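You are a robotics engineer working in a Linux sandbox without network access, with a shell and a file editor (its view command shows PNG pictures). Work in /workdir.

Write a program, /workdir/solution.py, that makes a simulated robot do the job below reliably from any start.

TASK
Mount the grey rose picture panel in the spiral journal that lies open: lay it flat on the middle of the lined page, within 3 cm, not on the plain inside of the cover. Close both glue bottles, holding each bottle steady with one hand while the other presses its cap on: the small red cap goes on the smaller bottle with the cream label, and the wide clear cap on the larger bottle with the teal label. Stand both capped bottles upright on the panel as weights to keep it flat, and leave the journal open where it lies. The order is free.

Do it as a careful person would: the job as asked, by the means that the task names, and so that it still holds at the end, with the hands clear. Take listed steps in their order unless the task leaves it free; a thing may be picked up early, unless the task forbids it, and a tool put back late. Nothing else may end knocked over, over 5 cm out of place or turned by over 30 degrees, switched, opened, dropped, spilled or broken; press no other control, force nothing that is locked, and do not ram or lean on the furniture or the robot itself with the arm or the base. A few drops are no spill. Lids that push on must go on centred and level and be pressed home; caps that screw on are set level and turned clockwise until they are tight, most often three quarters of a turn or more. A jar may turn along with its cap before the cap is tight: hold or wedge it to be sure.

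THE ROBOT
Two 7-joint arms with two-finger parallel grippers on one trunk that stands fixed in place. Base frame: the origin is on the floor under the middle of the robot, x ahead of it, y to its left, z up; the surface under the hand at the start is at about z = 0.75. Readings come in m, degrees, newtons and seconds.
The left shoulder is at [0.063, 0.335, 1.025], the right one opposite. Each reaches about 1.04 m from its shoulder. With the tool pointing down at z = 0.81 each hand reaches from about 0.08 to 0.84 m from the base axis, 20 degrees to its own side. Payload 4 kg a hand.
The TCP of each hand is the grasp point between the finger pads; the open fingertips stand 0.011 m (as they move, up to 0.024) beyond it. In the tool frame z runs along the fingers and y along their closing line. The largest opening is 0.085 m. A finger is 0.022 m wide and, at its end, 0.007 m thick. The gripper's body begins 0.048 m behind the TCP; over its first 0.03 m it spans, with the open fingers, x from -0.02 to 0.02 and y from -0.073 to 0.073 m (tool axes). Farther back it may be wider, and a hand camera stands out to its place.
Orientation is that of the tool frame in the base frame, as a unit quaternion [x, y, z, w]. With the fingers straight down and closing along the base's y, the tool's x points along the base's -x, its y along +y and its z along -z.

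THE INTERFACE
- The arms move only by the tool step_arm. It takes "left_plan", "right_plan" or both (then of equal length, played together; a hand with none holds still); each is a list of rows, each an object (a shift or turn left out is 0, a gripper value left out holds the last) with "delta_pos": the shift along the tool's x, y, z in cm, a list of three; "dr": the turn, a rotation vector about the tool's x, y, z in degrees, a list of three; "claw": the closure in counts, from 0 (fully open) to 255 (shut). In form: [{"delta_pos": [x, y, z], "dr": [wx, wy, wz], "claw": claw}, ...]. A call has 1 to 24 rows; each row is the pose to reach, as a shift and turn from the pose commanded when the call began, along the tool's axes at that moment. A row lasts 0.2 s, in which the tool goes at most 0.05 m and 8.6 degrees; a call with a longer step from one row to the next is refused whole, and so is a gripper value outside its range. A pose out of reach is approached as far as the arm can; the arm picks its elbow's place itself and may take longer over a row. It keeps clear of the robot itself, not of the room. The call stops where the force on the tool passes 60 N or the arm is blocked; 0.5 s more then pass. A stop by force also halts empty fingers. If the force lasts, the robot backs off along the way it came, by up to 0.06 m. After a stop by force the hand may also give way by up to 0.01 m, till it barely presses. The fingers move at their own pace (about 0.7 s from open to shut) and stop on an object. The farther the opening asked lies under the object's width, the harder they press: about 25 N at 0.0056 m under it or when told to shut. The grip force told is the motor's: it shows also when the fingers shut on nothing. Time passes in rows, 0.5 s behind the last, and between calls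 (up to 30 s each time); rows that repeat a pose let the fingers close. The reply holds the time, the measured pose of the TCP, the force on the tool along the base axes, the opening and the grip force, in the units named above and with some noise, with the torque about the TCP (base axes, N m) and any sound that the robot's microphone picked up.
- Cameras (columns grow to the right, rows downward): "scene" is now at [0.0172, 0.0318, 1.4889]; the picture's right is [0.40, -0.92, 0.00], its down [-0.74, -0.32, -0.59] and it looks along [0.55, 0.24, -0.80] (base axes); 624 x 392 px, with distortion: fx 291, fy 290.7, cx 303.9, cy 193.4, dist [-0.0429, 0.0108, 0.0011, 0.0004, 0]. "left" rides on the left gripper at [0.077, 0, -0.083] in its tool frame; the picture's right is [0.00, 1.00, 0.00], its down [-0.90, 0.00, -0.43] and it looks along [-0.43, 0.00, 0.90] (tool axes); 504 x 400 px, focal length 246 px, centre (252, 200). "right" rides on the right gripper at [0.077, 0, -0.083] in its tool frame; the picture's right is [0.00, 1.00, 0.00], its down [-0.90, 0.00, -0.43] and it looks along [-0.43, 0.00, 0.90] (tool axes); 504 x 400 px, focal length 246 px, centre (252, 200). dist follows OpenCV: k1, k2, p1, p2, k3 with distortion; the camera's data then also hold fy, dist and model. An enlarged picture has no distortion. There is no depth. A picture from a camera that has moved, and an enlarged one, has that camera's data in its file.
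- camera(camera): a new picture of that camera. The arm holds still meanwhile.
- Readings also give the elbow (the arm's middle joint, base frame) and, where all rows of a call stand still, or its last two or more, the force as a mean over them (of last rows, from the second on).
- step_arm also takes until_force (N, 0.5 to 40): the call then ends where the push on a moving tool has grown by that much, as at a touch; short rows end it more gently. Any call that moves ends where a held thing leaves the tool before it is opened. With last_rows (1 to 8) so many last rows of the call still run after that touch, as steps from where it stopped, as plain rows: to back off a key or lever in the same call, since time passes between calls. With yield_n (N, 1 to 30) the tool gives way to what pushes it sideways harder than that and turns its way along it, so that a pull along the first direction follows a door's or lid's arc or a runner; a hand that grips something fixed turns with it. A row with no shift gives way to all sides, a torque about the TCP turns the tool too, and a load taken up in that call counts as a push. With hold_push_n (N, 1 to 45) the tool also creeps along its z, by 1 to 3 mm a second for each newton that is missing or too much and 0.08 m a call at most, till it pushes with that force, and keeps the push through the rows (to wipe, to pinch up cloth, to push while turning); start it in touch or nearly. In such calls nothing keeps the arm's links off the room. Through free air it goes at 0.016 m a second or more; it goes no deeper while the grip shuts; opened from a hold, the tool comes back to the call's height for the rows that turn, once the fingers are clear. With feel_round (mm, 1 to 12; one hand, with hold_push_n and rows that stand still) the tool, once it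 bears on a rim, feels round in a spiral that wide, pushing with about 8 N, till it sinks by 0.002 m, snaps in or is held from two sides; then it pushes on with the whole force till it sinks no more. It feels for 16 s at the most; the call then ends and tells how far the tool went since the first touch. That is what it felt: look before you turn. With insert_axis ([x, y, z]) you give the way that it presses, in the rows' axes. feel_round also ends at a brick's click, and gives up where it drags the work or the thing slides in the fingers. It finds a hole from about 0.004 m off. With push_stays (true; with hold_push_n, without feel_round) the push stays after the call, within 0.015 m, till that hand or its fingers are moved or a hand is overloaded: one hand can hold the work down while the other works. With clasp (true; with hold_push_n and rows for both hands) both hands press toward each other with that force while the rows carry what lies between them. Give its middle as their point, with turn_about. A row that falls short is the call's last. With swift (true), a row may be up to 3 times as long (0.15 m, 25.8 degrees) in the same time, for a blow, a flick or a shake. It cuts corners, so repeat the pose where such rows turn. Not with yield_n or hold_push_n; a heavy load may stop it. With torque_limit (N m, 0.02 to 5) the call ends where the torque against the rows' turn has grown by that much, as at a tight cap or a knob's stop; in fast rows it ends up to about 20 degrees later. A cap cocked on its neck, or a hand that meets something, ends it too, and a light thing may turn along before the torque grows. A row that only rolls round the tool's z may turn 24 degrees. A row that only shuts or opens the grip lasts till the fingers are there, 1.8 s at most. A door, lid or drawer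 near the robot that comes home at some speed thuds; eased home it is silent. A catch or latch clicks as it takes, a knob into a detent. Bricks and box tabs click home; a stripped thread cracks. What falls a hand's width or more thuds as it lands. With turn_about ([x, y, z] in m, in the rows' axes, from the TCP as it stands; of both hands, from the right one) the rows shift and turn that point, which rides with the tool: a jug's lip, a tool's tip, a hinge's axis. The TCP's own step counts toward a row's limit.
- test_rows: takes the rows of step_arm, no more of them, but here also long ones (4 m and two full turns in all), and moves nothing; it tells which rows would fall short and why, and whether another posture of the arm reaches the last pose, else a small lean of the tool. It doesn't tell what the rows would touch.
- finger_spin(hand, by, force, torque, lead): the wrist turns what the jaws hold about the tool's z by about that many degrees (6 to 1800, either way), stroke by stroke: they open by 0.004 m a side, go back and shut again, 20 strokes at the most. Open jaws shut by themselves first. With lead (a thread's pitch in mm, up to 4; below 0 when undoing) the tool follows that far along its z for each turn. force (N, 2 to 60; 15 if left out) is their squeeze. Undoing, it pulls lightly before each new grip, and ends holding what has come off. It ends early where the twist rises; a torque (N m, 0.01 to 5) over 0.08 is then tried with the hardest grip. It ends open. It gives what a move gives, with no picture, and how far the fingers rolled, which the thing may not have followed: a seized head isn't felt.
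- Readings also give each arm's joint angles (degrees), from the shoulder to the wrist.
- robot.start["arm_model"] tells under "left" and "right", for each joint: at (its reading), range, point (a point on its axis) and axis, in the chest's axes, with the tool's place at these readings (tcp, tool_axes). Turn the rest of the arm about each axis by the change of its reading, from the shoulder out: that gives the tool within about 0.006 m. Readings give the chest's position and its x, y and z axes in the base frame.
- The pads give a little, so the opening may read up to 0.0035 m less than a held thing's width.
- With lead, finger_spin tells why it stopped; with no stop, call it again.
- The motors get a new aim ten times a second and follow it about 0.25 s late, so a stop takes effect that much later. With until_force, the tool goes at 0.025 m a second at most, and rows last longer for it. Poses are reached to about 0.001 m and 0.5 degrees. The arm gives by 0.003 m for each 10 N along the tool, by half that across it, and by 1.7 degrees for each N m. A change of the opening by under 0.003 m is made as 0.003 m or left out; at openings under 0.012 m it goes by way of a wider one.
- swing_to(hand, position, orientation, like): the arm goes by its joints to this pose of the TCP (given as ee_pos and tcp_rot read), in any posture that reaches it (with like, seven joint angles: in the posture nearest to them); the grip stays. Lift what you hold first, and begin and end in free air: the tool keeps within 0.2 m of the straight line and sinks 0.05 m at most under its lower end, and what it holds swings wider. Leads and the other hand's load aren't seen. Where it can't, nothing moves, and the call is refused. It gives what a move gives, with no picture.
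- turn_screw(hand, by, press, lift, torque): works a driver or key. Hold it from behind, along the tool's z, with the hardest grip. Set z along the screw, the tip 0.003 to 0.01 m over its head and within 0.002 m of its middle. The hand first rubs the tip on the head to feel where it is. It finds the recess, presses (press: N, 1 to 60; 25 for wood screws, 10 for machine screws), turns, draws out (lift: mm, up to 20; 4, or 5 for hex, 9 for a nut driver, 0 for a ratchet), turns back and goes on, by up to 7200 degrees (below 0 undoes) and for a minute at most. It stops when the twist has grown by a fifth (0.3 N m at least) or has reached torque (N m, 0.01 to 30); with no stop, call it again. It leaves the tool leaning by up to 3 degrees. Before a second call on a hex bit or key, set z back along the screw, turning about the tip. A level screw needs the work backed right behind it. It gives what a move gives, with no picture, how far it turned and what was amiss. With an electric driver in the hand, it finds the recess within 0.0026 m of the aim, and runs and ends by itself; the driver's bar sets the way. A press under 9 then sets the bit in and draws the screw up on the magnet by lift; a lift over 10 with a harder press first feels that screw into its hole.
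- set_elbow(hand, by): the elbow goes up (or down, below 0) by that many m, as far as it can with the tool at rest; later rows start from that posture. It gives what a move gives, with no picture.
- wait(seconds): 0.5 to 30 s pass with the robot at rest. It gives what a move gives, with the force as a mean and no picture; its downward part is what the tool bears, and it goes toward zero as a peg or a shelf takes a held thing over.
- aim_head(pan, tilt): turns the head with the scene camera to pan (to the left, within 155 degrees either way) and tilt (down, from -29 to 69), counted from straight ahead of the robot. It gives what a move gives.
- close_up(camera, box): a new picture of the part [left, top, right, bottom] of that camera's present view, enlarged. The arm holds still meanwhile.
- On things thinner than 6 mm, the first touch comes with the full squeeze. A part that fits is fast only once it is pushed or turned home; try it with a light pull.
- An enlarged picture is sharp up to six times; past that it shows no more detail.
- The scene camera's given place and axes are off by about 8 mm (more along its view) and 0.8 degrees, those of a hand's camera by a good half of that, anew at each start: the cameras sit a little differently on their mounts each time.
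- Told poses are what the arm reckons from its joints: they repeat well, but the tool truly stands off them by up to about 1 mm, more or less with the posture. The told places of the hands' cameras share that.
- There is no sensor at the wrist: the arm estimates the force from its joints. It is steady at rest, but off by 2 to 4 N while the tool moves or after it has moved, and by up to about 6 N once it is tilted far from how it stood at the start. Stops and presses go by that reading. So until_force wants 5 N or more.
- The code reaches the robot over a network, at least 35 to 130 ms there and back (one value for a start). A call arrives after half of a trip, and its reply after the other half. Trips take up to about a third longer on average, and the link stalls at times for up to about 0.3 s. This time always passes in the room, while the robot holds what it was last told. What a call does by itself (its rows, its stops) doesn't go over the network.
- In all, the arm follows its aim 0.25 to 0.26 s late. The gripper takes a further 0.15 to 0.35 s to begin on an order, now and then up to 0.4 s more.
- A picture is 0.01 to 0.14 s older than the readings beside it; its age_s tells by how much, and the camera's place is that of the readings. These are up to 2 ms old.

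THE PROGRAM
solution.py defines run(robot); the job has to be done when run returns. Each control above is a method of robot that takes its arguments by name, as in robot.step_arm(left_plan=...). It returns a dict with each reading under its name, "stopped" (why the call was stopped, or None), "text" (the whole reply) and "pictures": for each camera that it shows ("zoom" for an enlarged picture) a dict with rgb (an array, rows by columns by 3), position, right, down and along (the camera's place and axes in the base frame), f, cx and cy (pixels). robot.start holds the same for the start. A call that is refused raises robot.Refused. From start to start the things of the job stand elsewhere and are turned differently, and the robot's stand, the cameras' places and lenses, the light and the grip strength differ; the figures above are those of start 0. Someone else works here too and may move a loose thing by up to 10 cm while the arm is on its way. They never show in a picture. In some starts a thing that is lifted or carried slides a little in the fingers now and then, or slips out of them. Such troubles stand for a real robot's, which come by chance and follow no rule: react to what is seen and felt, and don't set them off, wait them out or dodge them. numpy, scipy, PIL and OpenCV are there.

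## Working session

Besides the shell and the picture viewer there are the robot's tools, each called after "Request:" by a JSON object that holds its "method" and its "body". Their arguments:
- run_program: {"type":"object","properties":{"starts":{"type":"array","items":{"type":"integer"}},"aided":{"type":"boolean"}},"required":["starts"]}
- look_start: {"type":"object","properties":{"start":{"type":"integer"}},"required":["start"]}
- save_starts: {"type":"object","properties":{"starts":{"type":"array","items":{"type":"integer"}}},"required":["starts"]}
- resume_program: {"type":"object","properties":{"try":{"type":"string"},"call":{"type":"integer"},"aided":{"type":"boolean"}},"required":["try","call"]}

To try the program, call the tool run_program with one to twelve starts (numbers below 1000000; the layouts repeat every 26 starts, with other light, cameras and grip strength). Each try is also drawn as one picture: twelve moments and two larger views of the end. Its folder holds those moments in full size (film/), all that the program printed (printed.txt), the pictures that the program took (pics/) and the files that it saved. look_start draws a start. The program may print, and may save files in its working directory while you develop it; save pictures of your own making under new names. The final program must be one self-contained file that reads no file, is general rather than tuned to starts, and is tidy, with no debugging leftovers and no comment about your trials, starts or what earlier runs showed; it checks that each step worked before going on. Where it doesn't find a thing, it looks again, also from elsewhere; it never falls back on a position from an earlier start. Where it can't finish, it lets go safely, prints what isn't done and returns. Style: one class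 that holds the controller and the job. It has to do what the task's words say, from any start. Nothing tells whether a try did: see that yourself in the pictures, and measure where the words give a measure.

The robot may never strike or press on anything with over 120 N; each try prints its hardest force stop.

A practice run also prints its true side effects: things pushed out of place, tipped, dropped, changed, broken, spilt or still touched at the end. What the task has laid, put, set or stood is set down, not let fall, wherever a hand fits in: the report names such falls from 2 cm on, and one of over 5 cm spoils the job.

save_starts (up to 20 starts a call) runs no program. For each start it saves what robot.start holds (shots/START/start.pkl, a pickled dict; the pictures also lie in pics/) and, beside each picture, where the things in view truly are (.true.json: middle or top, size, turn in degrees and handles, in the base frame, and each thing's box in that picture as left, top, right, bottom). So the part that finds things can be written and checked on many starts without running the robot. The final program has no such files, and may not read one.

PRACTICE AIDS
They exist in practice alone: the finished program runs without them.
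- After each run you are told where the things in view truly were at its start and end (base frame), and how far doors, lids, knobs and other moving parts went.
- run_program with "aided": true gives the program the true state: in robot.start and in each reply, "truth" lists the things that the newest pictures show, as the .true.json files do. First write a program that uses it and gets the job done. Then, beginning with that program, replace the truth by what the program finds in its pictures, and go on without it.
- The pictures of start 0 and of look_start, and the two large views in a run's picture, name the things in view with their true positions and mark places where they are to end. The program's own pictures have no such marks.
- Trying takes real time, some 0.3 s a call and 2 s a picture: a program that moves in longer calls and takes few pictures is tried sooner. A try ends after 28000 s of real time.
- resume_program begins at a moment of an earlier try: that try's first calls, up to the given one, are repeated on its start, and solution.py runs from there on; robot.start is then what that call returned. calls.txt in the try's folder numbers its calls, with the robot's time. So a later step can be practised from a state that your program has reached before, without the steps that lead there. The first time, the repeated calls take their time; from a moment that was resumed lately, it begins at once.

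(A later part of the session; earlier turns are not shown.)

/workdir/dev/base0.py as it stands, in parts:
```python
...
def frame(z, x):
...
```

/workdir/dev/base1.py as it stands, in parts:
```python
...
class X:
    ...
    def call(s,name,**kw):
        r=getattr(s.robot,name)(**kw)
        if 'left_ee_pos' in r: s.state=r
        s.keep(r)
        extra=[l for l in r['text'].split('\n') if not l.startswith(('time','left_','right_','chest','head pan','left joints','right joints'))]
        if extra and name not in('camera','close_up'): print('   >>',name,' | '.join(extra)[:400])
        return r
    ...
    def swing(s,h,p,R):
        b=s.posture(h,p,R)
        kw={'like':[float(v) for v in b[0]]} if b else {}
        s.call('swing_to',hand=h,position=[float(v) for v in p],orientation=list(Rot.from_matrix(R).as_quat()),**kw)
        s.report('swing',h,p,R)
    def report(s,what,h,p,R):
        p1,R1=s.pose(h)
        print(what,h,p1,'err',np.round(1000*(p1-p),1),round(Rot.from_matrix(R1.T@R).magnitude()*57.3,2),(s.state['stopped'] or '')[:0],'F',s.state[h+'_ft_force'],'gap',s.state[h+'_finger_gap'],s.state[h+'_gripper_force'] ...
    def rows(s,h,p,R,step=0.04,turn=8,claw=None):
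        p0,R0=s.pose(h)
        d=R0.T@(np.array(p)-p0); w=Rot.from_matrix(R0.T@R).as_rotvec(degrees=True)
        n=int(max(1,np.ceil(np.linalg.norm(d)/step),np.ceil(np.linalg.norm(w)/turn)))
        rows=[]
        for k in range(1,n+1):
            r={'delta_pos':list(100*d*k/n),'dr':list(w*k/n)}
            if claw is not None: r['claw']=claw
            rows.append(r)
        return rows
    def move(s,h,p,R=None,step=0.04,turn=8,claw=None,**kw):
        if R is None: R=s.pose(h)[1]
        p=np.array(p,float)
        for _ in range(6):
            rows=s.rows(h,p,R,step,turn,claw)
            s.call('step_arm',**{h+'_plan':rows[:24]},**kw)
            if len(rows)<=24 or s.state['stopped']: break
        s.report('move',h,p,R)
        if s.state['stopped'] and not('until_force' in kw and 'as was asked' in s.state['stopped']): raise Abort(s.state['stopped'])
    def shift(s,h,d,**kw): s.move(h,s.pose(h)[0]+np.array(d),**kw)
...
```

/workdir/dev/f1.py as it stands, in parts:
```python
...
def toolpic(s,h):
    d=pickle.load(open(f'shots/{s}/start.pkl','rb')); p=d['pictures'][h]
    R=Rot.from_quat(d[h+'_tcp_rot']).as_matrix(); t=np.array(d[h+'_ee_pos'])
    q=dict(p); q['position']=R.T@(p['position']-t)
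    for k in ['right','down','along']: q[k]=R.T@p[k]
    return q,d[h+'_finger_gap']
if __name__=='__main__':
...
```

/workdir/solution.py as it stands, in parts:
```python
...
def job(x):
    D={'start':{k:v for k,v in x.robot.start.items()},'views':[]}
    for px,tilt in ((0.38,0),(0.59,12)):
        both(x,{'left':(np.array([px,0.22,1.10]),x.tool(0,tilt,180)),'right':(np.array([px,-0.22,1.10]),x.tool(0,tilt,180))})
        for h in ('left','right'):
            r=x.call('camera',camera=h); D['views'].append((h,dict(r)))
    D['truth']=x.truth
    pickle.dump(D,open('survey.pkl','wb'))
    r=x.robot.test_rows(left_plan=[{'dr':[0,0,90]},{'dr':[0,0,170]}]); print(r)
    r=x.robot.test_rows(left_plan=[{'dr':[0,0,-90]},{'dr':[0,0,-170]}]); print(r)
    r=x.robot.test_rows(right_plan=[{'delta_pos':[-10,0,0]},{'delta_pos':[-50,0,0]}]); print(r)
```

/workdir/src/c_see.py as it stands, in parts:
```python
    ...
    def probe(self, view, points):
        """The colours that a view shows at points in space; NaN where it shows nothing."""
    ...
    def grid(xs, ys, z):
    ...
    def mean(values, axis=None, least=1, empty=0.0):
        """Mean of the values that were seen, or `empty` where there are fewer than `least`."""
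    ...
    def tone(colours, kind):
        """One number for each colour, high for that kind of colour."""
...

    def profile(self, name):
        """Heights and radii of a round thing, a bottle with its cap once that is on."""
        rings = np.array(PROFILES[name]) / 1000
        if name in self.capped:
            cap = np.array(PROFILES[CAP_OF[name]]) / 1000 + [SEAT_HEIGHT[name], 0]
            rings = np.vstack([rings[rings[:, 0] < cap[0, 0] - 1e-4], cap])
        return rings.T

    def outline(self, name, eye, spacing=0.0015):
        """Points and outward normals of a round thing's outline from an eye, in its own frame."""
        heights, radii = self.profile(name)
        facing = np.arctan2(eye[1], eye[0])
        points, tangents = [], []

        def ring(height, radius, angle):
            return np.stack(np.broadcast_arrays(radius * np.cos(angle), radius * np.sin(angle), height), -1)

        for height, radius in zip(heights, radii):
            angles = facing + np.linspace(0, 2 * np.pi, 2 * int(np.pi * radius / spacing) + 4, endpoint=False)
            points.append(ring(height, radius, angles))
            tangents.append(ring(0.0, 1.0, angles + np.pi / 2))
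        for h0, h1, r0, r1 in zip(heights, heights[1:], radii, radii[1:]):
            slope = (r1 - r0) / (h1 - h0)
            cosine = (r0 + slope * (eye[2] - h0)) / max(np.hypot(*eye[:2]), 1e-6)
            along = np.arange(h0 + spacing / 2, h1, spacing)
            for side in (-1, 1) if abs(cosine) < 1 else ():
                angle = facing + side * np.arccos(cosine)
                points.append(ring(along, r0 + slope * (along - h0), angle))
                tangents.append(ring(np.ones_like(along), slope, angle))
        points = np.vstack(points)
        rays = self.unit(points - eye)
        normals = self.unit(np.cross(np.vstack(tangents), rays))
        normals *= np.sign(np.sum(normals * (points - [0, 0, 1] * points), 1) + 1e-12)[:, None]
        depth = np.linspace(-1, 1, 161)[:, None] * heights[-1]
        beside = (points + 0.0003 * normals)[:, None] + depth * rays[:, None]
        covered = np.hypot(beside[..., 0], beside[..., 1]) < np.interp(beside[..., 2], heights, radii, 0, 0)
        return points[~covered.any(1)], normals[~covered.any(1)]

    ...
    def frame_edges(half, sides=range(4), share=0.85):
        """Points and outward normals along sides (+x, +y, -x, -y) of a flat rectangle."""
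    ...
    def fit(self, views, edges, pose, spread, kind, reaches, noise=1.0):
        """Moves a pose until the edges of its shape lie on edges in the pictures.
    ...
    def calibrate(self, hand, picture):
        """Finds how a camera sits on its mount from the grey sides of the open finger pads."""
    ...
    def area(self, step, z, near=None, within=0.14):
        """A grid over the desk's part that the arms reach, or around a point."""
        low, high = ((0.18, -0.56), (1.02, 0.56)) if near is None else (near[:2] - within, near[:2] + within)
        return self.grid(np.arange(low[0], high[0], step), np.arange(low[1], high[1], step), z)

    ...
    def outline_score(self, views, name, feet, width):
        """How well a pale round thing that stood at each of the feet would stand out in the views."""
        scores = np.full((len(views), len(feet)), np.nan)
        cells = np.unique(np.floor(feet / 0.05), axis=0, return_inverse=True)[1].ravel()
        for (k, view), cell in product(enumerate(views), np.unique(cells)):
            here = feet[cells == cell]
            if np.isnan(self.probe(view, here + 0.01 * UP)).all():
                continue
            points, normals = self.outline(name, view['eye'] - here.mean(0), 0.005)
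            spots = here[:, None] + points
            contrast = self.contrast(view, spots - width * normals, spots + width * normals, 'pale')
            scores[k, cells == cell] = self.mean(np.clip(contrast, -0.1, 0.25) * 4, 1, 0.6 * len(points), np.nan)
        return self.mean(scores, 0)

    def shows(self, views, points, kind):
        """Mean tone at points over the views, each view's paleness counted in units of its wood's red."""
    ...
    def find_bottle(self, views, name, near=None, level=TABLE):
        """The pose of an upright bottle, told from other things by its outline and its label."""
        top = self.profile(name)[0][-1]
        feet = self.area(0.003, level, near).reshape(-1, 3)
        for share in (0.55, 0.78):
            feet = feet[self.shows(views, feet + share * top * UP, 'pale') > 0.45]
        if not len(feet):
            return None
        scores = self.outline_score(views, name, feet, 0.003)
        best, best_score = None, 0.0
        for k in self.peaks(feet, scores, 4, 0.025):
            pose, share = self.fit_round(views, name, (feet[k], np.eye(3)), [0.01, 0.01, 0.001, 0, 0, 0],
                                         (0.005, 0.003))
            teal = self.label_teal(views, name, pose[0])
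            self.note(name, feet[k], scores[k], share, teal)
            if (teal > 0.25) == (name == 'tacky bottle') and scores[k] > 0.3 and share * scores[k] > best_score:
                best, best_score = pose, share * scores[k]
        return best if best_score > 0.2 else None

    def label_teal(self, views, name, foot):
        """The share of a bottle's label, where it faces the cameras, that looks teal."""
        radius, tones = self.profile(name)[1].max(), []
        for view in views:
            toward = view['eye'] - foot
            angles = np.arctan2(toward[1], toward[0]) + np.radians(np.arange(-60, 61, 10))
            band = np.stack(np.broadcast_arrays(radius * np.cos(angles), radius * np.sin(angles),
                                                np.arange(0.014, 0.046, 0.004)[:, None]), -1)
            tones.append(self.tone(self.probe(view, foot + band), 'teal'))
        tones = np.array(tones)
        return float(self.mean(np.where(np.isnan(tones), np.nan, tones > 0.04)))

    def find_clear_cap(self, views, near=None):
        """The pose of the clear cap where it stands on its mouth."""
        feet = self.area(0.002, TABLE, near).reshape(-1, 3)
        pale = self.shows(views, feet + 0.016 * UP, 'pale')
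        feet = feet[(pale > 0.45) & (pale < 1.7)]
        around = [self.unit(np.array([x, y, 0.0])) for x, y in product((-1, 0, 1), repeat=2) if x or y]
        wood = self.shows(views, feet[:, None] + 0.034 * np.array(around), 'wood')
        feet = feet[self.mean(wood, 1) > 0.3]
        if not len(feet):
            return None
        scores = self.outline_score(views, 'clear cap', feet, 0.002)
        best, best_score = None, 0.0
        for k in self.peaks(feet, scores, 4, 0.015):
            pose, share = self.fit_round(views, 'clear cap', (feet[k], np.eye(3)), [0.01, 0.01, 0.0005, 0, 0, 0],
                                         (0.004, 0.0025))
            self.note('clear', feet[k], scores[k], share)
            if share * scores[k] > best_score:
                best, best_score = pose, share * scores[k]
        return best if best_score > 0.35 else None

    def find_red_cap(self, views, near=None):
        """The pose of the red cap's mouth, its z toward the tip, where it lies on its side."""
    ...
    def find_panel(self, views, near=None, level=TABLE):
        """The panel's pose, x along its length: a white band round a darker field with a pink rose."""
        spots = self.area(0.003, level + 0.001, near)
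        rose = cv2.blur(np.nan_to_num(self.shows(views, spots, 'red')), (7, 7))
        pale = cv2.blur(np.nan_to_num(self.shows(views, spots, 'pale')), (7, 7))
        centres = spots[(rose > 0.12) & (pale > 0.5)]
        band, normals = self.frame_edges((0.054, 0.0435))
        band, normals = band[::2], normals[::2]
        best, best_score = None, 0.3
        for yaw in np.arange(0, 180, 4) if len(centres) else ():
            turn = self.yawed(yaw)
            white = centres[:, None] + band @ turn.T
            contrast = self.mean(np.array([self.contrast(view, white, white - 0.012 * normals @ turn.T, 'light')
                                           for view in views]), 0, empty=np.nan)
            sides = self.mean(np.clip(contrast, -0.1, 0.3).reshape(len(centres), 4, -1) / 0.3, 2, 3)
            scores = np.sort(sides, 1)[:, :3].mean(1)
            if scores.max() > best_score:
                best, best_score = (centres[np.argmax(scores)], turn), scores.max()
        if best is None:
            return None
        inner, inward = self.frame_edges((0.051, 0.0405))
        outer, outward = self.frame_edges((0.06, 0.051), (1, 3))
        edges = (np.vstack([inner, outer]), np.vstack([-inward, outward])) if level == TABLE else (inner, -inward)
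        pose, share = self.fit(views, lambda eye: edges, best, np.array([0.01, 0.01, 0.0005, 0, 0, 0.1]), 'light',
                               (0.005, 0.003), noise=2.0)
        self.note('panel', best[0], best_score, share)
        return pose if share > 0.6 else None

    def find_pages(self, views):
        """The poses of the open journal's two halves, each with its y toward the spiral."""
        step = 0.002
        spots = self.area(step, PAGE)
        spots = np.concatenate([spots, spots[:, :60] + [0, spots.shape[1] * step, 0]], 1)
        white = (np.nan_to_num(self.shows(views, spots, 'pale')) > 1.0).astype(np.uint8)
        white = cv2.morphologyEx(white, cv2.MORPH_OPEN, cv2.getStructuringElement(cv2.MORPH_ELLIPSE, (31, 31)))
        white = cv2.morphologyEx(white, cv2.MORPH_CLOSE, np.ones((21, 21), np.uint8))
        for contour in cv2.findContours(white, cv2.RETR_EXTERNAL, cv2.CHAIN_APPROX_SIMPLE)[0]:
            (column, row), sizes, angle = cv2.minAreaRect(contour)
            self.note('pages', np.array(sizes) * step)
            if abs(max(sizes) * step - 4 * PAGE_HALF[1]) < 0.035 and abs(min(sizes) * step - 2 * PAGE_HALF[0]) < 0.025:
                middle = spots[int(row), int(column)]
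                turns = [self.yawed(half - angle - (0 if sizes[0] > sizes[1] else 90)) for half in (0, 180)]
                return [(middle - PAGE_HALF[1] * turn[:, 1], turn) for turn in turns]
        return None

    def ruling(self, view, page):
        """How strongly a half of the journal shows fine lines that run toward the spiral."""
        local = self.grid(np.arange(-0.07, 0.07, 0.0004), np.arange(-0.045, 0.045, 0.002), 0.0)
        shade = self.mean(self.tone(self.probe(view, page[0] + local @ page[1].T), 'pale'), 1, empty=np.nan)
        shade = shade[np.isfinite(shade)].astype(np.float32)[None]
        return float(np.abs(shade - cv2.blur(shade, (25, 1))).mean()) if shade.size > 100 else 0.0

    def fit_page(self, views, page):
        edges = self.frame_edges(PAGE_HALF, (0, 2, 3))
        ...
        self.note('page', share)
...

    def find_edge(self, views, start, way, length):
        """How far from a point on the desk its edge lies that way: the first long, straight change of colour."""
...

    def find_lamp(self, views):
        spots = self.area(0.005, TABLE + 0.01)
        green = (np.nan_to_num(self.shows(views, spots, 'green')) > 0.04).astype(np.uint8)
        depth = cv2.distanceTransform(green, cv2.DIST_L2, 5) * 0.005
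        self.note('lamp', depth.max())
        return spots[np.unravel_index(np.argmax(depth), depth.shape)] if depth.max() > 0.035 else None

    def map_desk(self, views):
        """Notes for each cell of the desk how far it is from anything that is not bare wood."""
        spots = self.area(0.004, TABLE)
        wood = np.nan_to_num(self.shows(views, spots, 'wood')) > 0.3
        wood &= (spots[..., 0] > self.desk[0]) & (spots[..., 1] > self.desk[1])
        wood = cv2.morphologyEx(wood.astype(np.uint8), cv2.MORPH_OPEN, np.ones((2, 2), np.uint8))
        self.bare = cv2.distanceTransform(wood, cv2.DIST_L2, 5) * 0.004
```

```bash
cd /workdir && cat > src/a_head.py <<'EOF'
"""Lays the rose panel on the journal's lined page, caps both glue bottles and stands them on it."""
from itertools import product

import cv2
import numpy as np
from scipy.optimize import least_squares
from scipy.spatial.distance import cdist
from scipy.spatial.transform import Rotation

UP = np.array([0.0, 0.0, 1.0])
TABLE = 0.75
PAGE = TABLE + 0.016
CLUTTER = TABLE + 0.014           # flat odds and ends on the desk stay below this
CRUISE = TABLE + 0.18             # all but the lamp stays below this
PAGE_HALF = (0.0985, 0.0735)      # along the spiral, and toward it
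PANEL_HALF = (0.070, 0.053)

# Round things as (height over the foot or mouth, radius) in mm.
PROFILES = {
    'tacky bottle': [(0, 20), (2, 21.2), (87.5, 21.2), (97.5, 18.3), (103.5, 12), (117.6, 12),
                     (117.7, 3.3), (131, 1.4)],
    'paper bottle': [(0, 16), (2, 17.2), (69, 17.2), (76, 14.5), (81, 9.8), (91.6, 9.8),
                     (91.7, 3.7), (113, 1.2)],
    'clear cap': [(0, 15.3), (16.5, 14.7), (16.6, 8.3), (34, 7.2)],
    'red cap': [(0, 8), (8, 7.3), (18, 5.3), (22, 5.2), (29, 4)],
}
CAP_OF = {'tacky bottle': 'clear cap', 'paper bottle': 'red cap'}
HOLD_HEIGHT = {'tacky bottle': 0.060, 'paper bottle': 0.054}
SEAT_HEIGHT = {'tacky bottle': 0.103, 'paper bottle': 0.0916}   # of the cap's mouth, pressed home
ON_PANEL = {'tacky bottle': (0.032, 0.019, 0.0), 'paper bottle': (-0.032, -0.019, 0.0)}

# The hand camera's nominal place and axes (right, down, along) in the tool frame.
CAMERA_AT = np.array([0.0769, 0.0, -0.0834])
CAMERA_AXES = np.array([[0, 1, 0], [-0.9026, 0, -0.4304], [-0.4304, 0, 0.9026]]).T
SIDE = {'left': 1, 'right': -1}
UPPER_ARM, FOREARM, WRIST = 0.4208, 0.3143, 0.3095
EASY_POSTURE = [0, 30, 0, 90, 0, 60, 0]

# Poses to look at the desk from, as the left hand's x, y and z and the fingers' lean.
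HOME = (0.37, 0.22, 1.09, 0)
SWEEPS = [[(0.48, 0.22, 1.09, 18), (0.60, 0.22, 1.09, 32), HOME],
          [(0.46, 0.15, 1.02, 10), (0.62, 0.14, 1.04, 22), (0.55, 0.34, 1.05, 18), HOME]]


class Trouble(Exception):
    """A step did not go as it should."""


class JournalJob:
    """Controller and job. A pose is a pair (position, rotation matrix) in the base frame."""

    def __init__(self, robot):
        self.robot = robot
        self.state = robot.start
        self.mount = {}       # hand -> its camera's true pose in the tool frame
        self.things = {}      # name -> pose, for things that stand or lie free
        self.held = {}        # hand -> (name, pose in the tool frame)
        self.capped = set()
        self.page = None      # pose of the lined page, y toward the spiral
        self.desk = None      # x of its front edge, y of its right edge
        self.bare = None      # for each cell of the desk, how far the nearest thing is
        self.lamp = None

EOF
cat > src/b_geo.py <<'EOF'
    # ------------------------------------------------------------------ geometry

    @staticmethod
    def unit(vectors):
        return vectors / np.maximum(np.linalg.norm(vectors, axis=-1, keepdims=True), 1e-12)

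    @staticmethod
    def turned(axis, degrees):
        return Rotation.from_rotvec(np.radians(degrees) * np.asarray(axis)).as_matrix()

    @staticmethod
    def bearing(vector):
        return np.degrees(np.arctan2(vector[1], vector[0]))

    @staticmethod
    def tool(bearing, lean=0.0, roll=0.0):
        """Fingers that lean from straight down toward a bearing; at roll 0 the camera is on that side."""
        return Rotation.from_euler('ZYZ', [bearing, 180 - lean, 180 + roll], degrees=True).as_matrix()

    @staticmethod
    def along(axis, source=UP):
        """The least turn that takes one direction to another."""
        return Rotation.align_vectors([axis], [source])[0].as_matrix()

    @staticmethod
    def chain(outer, inner):
        return outer[0] + outer[1] @ inner[0], outer[1] @ inner[1]

    @staticmethod
    def inverse(pose):
        return -pose[1].T @ pose[0], pose[1].T

    @staticmethod
    def raised(pose, by):
        return pose[0] + by * UP, pose[1]

    @staticmethod
    def backed(pose, by):
        """A tool pose drawn back along the fingers."""
        return pose[0] - by * pose[1][:, 2], pose[1]

    @staticmethod
    def span(first, second):
        """The distance and the angle between two poses."""
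        return np.linalg.norm(second[0] - first[0]), np.degrees(Rotation.from_matrix(first[1].T @ second[1]).magnitude())

    @staticmethod
    def line(first, second, count):
        """Evenly spaced poses that lead from one pose to another."""
        shares = np.arange(1, count + 1)[:, None] / count
        turns = Rotation.from_rotvec(shares * Rotation.from_matrix(first[1].T @ second[1]).as_rotvec())
        return list(zip(first[0] + shares * (second[0] - first[0]), first[1] @ turns.as_matrix()))

    def count_steps(self, first, second, step):
        distance, angle = self.span(first, second)
        return int(max(distance / step, angle / min(8.0, 400 * step))) + 1

    def path(self, poses, step=0.015):
        """Closely spaced poses along straight lines through the given ones."""
        return [poses[0]] + [pose for a, b in zip(poses, poses[1:])
                             for pose in self.line(a, b, self.count_steps(a, b, step))]

    @staticmethod
    def fingertip(gap):
        """How far the fingertips stand beyond the TCP at an opening."""
        return np.interp(gap, [0, 0.025, 0.048, 0.066, 0.085], [0.0239, 0.0237, 0.0214, 0.0176, 0.011])

    def profile(self, name):
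        """Heights and radii of a round thing, a bottle with its cap once that is on."""
        rings = np.array(PROFILES[name]) / 1000
        if name in self.capped:
            cap = np.array(PROFILES[CAP_OF[name]]) / 1000 + [SEAT_HEIGHT[name], 0]
            rings = np.vstack([rings[rings[:, 0] < cap[0, 0] - 1e-4], cap])
        return rings.T

    # ------------------------------------------------------------------ moving

    def call(self, control, **arguments):
        reply = getattr(self.robot, control)(**arguments)
        if 'left_ee_pos' in reply:
            self.state = reply
        return reply

    def pose(self, hand):
        return np.array(self.state[hand + '_ee_pos']), Rotation.from_quat(self.state[hand + '_tcp_rot']).as_matrix()

    def gap(self, hand):
        return self.state[hand + '_finger_gap']

    def rows(self, hand, poses):
        origin, turn = self.pose(hand)
        return [{'delta_pos': (100 * turn.T @ (position - origin)).tolist(),
                 'dr': Rotation.from_matrix(turn.T @ rotation).as_rotvec(degrees=True).tolist()}
                for position, rotation in poses]

    def move_hands(self, goals, step=0.04, **options):
        """Moves hands along straight lines. True if the touch that until_force asks for ended it."""
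        for _ in range(12):
            count = max(self.count_steps(self.pose(hand), goal, step) for hand, goal in goals.items())
            lines = {hand: self.line(self.pose(hand), goal, count)[:20] for hand, goal in goals.items()}
            plans = {hand + '_plan': self.rows(hand, poses) for hand, poses in lines.items()}
            stopped = self.call('step_arm', **plans, **options)['stopped'] or ''
            if 'until_force' in options and 'as was asked' in stopped:
                return True
            if 'left the tool' in stopped and not any(self.lost(hand) for hand in self.held):
                continue
            if stopped:
                raise Trouble(stopped)
            for hand, poses in lines.items():
                distance, angle = self.span(self.pose(hand), poses[-1])
                if distance > 0.02 or angle > 6:
                    raise Trouble(f'the {hand} hand fell short')
            if count <= 20:
                return False
        raise Trouble('a move did not come to its end')

    def move(self, hand, goal, step=0.04, **options):
        return self.move_hands({hand: goal}, step, **options)

    def touch(self, hand, depth, force=6):
        """Lowers a hand until it bears on something."""
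        if not self.move(hand, self.raised(self.pose(hand), -depth), 0.004, until_force=force):
            raise Trouble(f'the {hand} hand met nothing below it')

    def set_gap(self, hand, gap):
        claw = np.interp(gap, [0, 0.0168, 0.028, 0.035, 0.0484, 0.0656, 0.0853], [255, 205, 170, 150, 110, 60, 0])
        if abs(gap - self.gap(hand)) > 0.002 or gap == 0:
            self.call('step_arm', **{hand + '_plan': [{'claw': int(claw)}]})

    def lost(self, hand):
        """Whether the fingers have closed well under the width of what they held."""
        name = self.held[hand][0]
        return self.gap(hand) < (0.0005 if name == 'panel' else 0.02 if name in CAP_OF else 0.005)

    def lookout(self, hand, place):
        x, y, z, lean = place
        return np.array([x, SIDE[hand] * y, z]), self.tool(0, lean)

    def swing(self, hand, goal):
        """Takes a pose in free air by the joints, in the easiest posture that reaches it."""
        stopped = self.call('swing_to', hand=hand, position=goal[0].tolist(), like=EASY_POSTURE,
                            orientation=Rotation.from_matrix(goal[1]).as_quat().tolist())['stopped']
        if stopped:
            raise Trouble(stopped)

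    def go_home(self, hand):
        home = self.lookout(hand, HOME)
        if self.span(self.pose(hand), home)[0] > 0.01:
            self.travel(hand, home)
        if np.abs(np.subtract(self.state[hand + '_joint angles'], EASY_POSTURE)).max() > 100:
            self.swing(hand, home)
        self.set_gap(hand, 0.0853)

    # ------------------------------------------------------------------ keeping clear

    def hand_balls(self, gap):
        """Balls (x, y, z, radius) in the tool frame that enclose a hand."""
        tip = self.fingertip(gap)
        balls = [(0.077, 0, -0.09, 0.024), (0.055, 0, -0.11, 0.02), (-0.05, 0, -0.095, 0.02)]
        balls += [(0, 0, -0.085 - 0.225 * share, 0.04 + 0.025 * share) for share in np.linspace(0, 1, 7)]
        for side in (-1, 1):
            balls += [(0, side * (gap / 2 + 0.005), tip - back, 0.013) for back in (0.012, 0.034)]
            balls += [(0, side * (gap / 4 + 0.033), -0.042, 0.022), (0, side * 0.046, -0.07, 0.022),
                      (0.055, side * 0.03, -0.165, 0.025)]
        return np.array(balls)

    def thing_balls(self, name):
        if name == 'panel':
            return np.array([(PANEL_HALF[0] * x, PANEL_HALF[1] * y, 0, 0.002)
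                             for x, y in product(np.linspace(-1, 1, 9), np.linspace(-1, 1, 7))])
        heights, radii = self.profile(name)
        return np.array([(0, 0, height, np.interp(height - 0.006, heights, radii) + 0.001)
                         for height in np.linspace(0.01, heights[-1] - 0.005, 10)])

    @staticmethod
    def placed(balls, poses):
        return np.array([np.c_[origin + balls[:, :3] @ turn.T, balls[:, 3]] for origin, turn in poses])

    def swept(self, hand, poses, gap=None, load=None):
        """The balls of a hand and its load at each of the poses."""
        balls = self.hand_balls(self.gap(hand) if gap is None else gap)
        load = load or self.held.get(hand)
        if load:
            balls = np.vstack([balls, self.placed(self.thing_balls(load[0]), [load[1]])[0]])
        return self.placed(balls, poses)

    def obstacles(self, hand, but=()):
        """The balls of all that a hand must keep off: the other hand, the lamp, bottles and caps."""
        balls = [self.swept(other, [self.pose(other)])[0] for other in SIDE if other != hand]
        balls += [self.placed(self.thing_balls(name), [pose])[0]
                  for name, pose in self.things.items() if name != 'panel' and name not in but]
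        if self.lamp is not None:
            lamp = [(0, 0, -0.085, 0.12), (0, 0, 0.32, 0.115)] + [(0, 0, z, 0.03) for z in np.arange(0, 0.3, 0.03)]
            balls.append(np.array(lamp) + [*self.lamp[:2], TABLE, 0])
        return np.vstack(balls)

    @staticmethod
    def apart(balls, others):
        """The least gap between balls and others, for each pose that the balls were placed at."""
        flat, others = balls.reshape(-1, 4), others.reshape(-1, 4)
        gaps = cdist(flat[:, :3], others[:, :3]) - others[:, 3]
        return (gaps.min(1) - flat[:, 3]).reshape(balls.shape[:-1]).min(-1)

    @staticmethod
    def wrist(hand, pose):
        """From the shoulder to the wrist."""
        return pose[0] - WRIST * pose[1][:, 2] - [0.061, 0.335 * SIDE[hand], 1.025]

    def in_reach(self, hand, pose):
        """Whether the arm can take a pose, its elbow up, without straining a joint or meeting the trunk."""
        wrist = self.wrist(hand, pose)
        length = np.linalg.norm(wrist)
        if not 0.29 < length < 0.722 or (wrist[0] < 0.15 and wrist[1] * SIDE[hand] < 0.1):
            return False
        way = wrist / length
        ahead = (UPPER_ARM ** 2 - FOREARM ** 2 + length ** 2) / (2 * length)
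        elbow = ahead * way + np.sqrt(UPPER_ARM ** 2 - ahead ** 2) * self.unit(UP - way[2] * way)
        return (wrist - elbow) @ pose[1][:, 2] / FOREARM > np.cos(np.radians(112))

    def lifted(self, hand, pose, level):
        """A pose raised until hand and load are over a level, and drawn in as far as the reach demands."""
        balls = self.swept(hand, [pose])[0]
        pose = self.raised(pose, max(0.0, level - np.min(balls[:, 2] - balls[:, 3])))
        wrist = self.wrist(hand, pose)
        excess = np.hypot(*wrist[:2]) - np.sqrt(max(0.718 ** 2 - wrist[2] ** 2, 0))
        return pose[0] - max(excess, 0) * self.unit(wrist * [1, 1, 0]), pose[1]

    def is_clear(self, hand, way, obstacles):
        """Whether a way keeps its distance; near its ends, as far as the ends themselves do."""
        poses = self.path(way)
        balls = self.swept(hand, poses)
        gaps = self.apart(balls, obstacles)
        if self.desk is not None:
            own = balls[:, :len(self.hand_balls(0))]
            beside = np.maximum(self.desk[1] - own[..., 1], 0)
            gaps = np.minimum(gaps, np.min(np.hypot(beside, np.maximum(own[..., 2] - CLUTTER, 0)) - own[..., 3], 1))
        points = np.array([pose[0] for pose in poses])
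        wanted = np.minimum.reduce([gaps[end] + 0.15 * np.linalg.norm(points - points[end], axis=1) for end in (0, -1)])
        stretch = [np.linalg.norm(self.wrist(hand, pose)) for pose in poses]
        return np.all(gaps > np.minimum(wanted, 0.025) - 0.004) and 0.26 < min(stretch) and max(stretch) < 0.727

    def ways(self, hand, goal, low):
        """Ways to a pose, the best first: a load stays low where it can, an empty hand goes over the top."""
        start = self.pose(hand)
        if low or self.span(start, goal)[0] < 0.04:
            yield [start, goal]
        if low:
            middle = self.line(start, goal, 2)[0]
            for radius, centre, angle in product((0.05, 0.1, 0.16), (middle, start, goal), range(0, 360, 45)):
                for turn in (centre[1],) if centre is middle else (centre[1], middle[1]):
                    yield [start, (centre[0] + self.turned(UP, angle)[:, 0] * radius, turn), goal]
        for level, (out, into) in product(CRUISE + np.array([0, 0.05, 0.1]), product((0, 0.06), repeat=2)):
            first, last = self.backed(start, out), self.backed(goal, into)
            yield [start, first, self.lifted(hand, first, level), self.lifted(hand, last, level), last, goal]

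    def travel(self, hand, goal, low=False):
        """Takes a hand and its load to a pose by a way that is clear and in reach."""
        obstacles, tested = self.obstacles(hand), 0
        step = 0.02 if hand in self.held else 0.04
        for way in self.ways(hand, goal, low):
            way = way[:1] + [b for a, b in zip(way, way[1:]) if self.count_steps(a, b, 0.0005) > 1]
            if len(way) == 1:
                return
            if tested < 12 and self.is_clear(hand, way, obstacles):
                tested += 1
                verdict = self.call('test_rows', **{hand + '_plan': self.rows(hand, way[1:])})['text']
                self.note('way', hand, len(way), *([verdict[:200]] if 'fall short' in verdict else []))
                if 'fall short' not in verdict:
                    for pose in way[1:]:
                        self.move(hand, pose, step)
                    return
        if hand in self.held:
            raise Trouble(f'no clear way for the {hand} hand')
        self.move(hand, self.lifted(hand, self.pose(hand), CRUISE + 0.06))
        self.swing(hand, self.lifted(hand, goal, CRUISE + 0.06))
        self.move(hand, self.lifted(hand, goal, CRUISE))
        self.move(hand, goal)

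EOF
python3 - <<'EOF'
import re
s=open('/workdir/src/c_see.py').read()
a=s.index("    def profile(self, name):"); b=s.index("    def outline(self, name, eye")
s=s[:a]+s[b:]
s=s.replace("self.yawed(yaw)","self.turned(UP, yaw)")
a=s.index("    def find_pages(self, views):"); b=s.index("    def ruling(self")
s=s[:a]+'''    def find_page(self, views):
        """The lined page's pose: that half of the open journal's white oblong which shows ruling."""
        step = 0.006
        spots = self.area(step, PAGE, np.array([0.5, 0.1]), 0.6)
        white = np.clip(np.nan_to_num(self.shows(views, spots, 'pale')), 0, 1.2).astype(np.float32)
        offsets = self.grid(*[np.arange(-35, 36) * step] * 2, 0.0)
        best, best_score = None, 0.5
        for yaw in range(0, 180, 3):
            turn = self.turned(UP, yaw)
            outside = np.max(np.abs(offsets @ turn)[..., :2] - [PAGE_HALF[0], 2 * PAGE_HALF[1]], -1)
            inner, rim = outside < 0, (outside >= 0) & (outside < 0.02)
            scores = cv2.filter2D(white, -1, inner / inner.sum() - rim / rim.sum(), borderType=cv2.BORDER_CONSTANT)
            if scores.max() > best_score:
                best, best_score = (spots[np.unravel_index(np.argmax(scores), scores.shape)], turn), scores.max()
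        if best is None:
            return None
        halves = [self.chain(best, ([0, -side * PAGE_HALF[1], 0], np.diag([side, side, 1]))) for side in (1, -1)]
        ruling = [max(self.ruling(view, half) for view in views) for half in halves]
        edges = self.frame_edges(PAGE_HALF, (0, 2, 3))
        pose, share = self.fit(views, lambda eye: edges, halves[np.argmax(ruling)],
                               np.array([0.02, 0.02, 0, 0, 0, 0.1]), 'pale', (0.016, 0.008, 0.004), noise=2.0)
        self.note('page', best_score, ruling, share)
        return pose if share > 0.5 else None

'''+s[b:]
a=s.index("    def fit_page(self"); b=s.index("    def find_edge(self")
s=s[:a]+s[b:]
a=s.index("    def find_lamp(self"); b=s.index("    def map_desk(self")
s=s[:a]+'''    def find_lamp(self, views):
        """The middle of the desk lamp's round green foot."""
        step = 0.005
        spots = self.area(step, TABLE + 0.01, np.array([0.6, 0.0]), 0.6)
        green = (np.nan_to_num(self.shows(views, spots, 'green')) > 0.03).astype(np.float32)
        disc = cv2.getStructuringElement(cv2.MORPH_ELLIPSE, (2 * round(0.085 / step) + 1,) * 2)
        scores = cv2.filter2D(green, -1, disc / disc.sum(), borderType=cv2.BORDER_CONSTANT)
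        self.note('lamp', scores.max())
        return spots[np.unravel_index(np.argmax(scores), scores.shape)] if scores.max() > 0.3 else None

'''+s[b:]
# bottles: no teal above the label
s=s.replace('''            teal = self.label_teal(views, name, pose[0])
            self.note(name, feet[k], scores[k], share, teal)
            if (teal > 0.25) == (name == 'tacky bottle') and scores[k] > 0.3 and share * scores[k] > best_score:
''','''            label, shoulder = (self.teal_share(views, name, pose, band) for band in ((0.11, 0.35), (0.6, 0.78)))
            self.note(name, feet[k], scores[k], share, label, shoulder)
            if (label > 0.25) == (name == 'tacky bottle') and shoulder < 0.25 and share * scores[k] > best_score:
''')
a=s.index("    def label_teal(self"); b=s.index("    def find_clear_cap(self")
s=s[:a]+'''    def teal_share(self, views, name, pose, band):
        """How much of a bottle looks teal, where it faces the cameras, between two shares of its height."""
        heights, radii = self.profile(name)
        levels = np.linspace(*band, 8)[:, None] * PROFILES[name][-1][0] / 1000
        radius, tones = np.interp(levels, heights, radii), []
        for view in views:
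            toward = pose[1].T @ (view['eye'] - pose[0])
            angles = np.arctan2(toward[1], toward[0]) + np.radians(np.arange(-50, 51, 10))
            wall = np.stack(np.broadcast_arrays(radius * np.cos(angles), radius * np.sin(angles), levels), -1)
            tones.append(self.tone(self.probe(view, pose[0] + wall @ pose[1].T), 'teal'))
        return float(self.mean(np.where(np.isnan(tones), np.nan, np.array(tones) > 0.04)))

'''+s[b:]
s=s.replace('''        return self.mean(scores, 0)

    def shows''','''        return np.nansum(scores, 0) / np.maximum(np.isfinite(scores).sum(0), min(len(views), 1.6))

    def shows''')
s=s.replace('''        low, high = ((0.18, -0.56), (1.02, 0.56)) if near is None else (near[:2] - within, near[:2] + within)''',
'''        low, high = (self.desk, (1.0, 0.56)) if near is None else (near[:2] - within, near[:2] + within)''')
s=s.replace('''        wood &= (spots[..., 0] > self.desk[0]) & (spots[..., 1] > self.desk[1])
''','''        wood[0], wood[:, 0] = False, False
''')
open('/workdir/src/c_see.py','w').write(s)
EOF
cat > dev/off.py <<'EOF'
import sys,pickle,types,time,numpy as np,cv2
sys.path.insert(0,'dev')
np.set_printoptions(precision=4,suppress=True,linewidth=200)
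def build(files=('a_head','b_geo','c_see'),extra=''):
    src=''.join(open(f'src/{f}.py').read() for f in files)+extra
    m=types.ModuleType('m'); exec(compile(src,'all','exec'),m.__dict__); return m
EXTRA='''
    verbose=False
    def note(self,*a):
        if self.verbose: print('    ',*[np.round(v,3) if not isinstance(v,str) else v for v in a])
'''
def job(m,start):
    return m.JournalJob(types.SimpleNamespace(start=start))
EOF
cat > dev/t_see.py <<'EOF'
import sys; sys.path.insert(0,'dev')
from off import *
m=build(extra=EXTRA); what=sys.argv[1].split(','); m.JournalJob.verbose=len(sys.argv)>3
for s in eval(sys.argv[2]):
    d=pickle.load(open(f'runs/009_start{s}/survey.pkl','rb')); T={k:np.array(v['centre']) for k,v in d['truth'].items()}
    J=job(m,d['start']); t0=time.time()
    ok=[J.calibrate(h,d['start']['pictures'][h]) for h in ('left','right')]
    V=[J.view(h,r['pictures'][h]) for h,r in d['views']]
    off=T['first chipboard page of the brown journal']-[0.41,0.302,0.765]
    J.desk=off[:2]+[0.28,-0.38]
    err=lambda p,t:None if p is None else np.round(1000*(p[0]-t)[:2],1).tolist()
    out=[s,all(ok)]
    if 'b' in what: out+=['tacky',err(J.find_bottle(V,'tacky bottle'),T['tacky glue bottle']),'paper',err(J.find_bottle(V,'paper bottle'),T['paper glue bottle'])]
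    if 'c' in what: out+=['clear',err(J.find_clear_cap(V),T['clear glue cap'])]
    if 'r' in what:
        p=J.find_red_cap(V); out+=['red',err(p,off+[0.812,0.238,0]),p and round(J.bearing(p[1][:,2]))]
    if 'p' in what:
        p=J.find_panel(V); out+=['panel',err(p,T['rose picture panel']),p and round(J.bearing(p[1][:,0]),1)]
    if 'j' in what:
        p=J.find_page(V); out+=['page',err(p,off+[0.41,0.302,0]),p and round(J.bearing(p[1][:,1]),1)]
    if 'e' in what:
        a=J.find_edge(V,np.array([0.5,-0.1,0.75]),np.array([0,-1.,0]),0.34); b=J.find_edge(V,np.array([0.5,-0.1,0.75]),np.array([-1.,0,0]),0.5)
        l=J.find_lamp(V)
        out+=['edge',a and round(-0.1-a-off[1],4),b and round(0.5-b-off[0],4),'lamp',None if l is None else np.round(l-off,3)[:2].tolist()]
    print(*out,'%.1fs'%(time.time()-t0))
EOF
python3 dev/t_see.py b,c,j,e 'range(12)'
```

```text
0 True tacky [-1.1, 1.2] paper [-0.1, 1.8] clear [-0.6, 0.3] page [-0.6, -0.2] 78.3 edge -0.3772 0.2785 lamp [0.98, 0.165] 4.3s
1 True tacky [3.6, 0.3] paper [2.4, -0.9] clear [470.4, -178.8] page [0.8, -1.6] 77.9 edge -0.3774 0.2833 lamp [0.985, 0.165] 4.0s
2 True tacky [-0.1, -0.2] paper [-0.2, 1.1] clear [464.8, -178.3] page [-2.1, -2.2] 78.2 edge -0.3766 0.2803 lamp [0.975, 0.165] 4.0s
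3 True tacky [-1.5, 3.5] paper [-1.8, 3.7] clear [-2.1, 4.0] page [-3.0, -0.8] 78.0 edge -0.3747 0.2798 lamp [0.975, 0.17] 3.7s
4 True tacky [-1.4, -0.9] paper [-1.7, -1.4] clear [464.8, -180.6] page [-3.3, -2.2] 77.9 edge -0.377 0.2772 lamp [0.97, 0.165] 3.8s
5 True tacky [1.4, 3.2] paper [1.7, 2.4] clear [-0.6, -0.3] page [-1.8, -6.1] 78.4 edge -0.3766 0.2791 lamp [0.985, 0.17] 4.0s
6 True tacky [0.2, -2.0] paper [0.4, -0.3] clear [2.8, 0.1] page [3.6, -5.5] 77.8 edge -0.3774 0.2831 lamp [0.985, 0.16] 4.1s
7 True tacky [-5.4, 1.1] paper [-6.5, 1.7] clear [-4.3, 1.5] page [-2.6, -3.5] 78.1 edge -0.3774 0.2753 lamp [0.97, 0.165] 4.0s
8 True tacky [1.1, -0.4] paper [1.6, -1.1] clear [1.3, 0.2] page [0.6, -1.1] 77.7 edge -0.3791 0.2828 lamp [0.98, 0.165] 3.9s
9 True tacky [1.8, 2.2] paper [1.4, 2.6] clear [1.7, 1.9] page [2.5, -0.6] 79.3 edge -0.3778 0.2824 lamp [0.985, 0.165] 4.0s
10 True tacky [3.6, 0.5] paper [2.9, 0.4] clear [3.3, 0.5] page [3.0, -0.0] 77.6 edge -0.3769 0.2841 lamp [0.985, 0.165] 3.9s
11 True tacky [-5.2, 9.0] paper [-0.6, 4.3] clear [3.4, 4.0] page [-0.9, 5.4] 77.7 edge -0.3776 0.2808 lamp [0.975, 0.17] 4.2s
```

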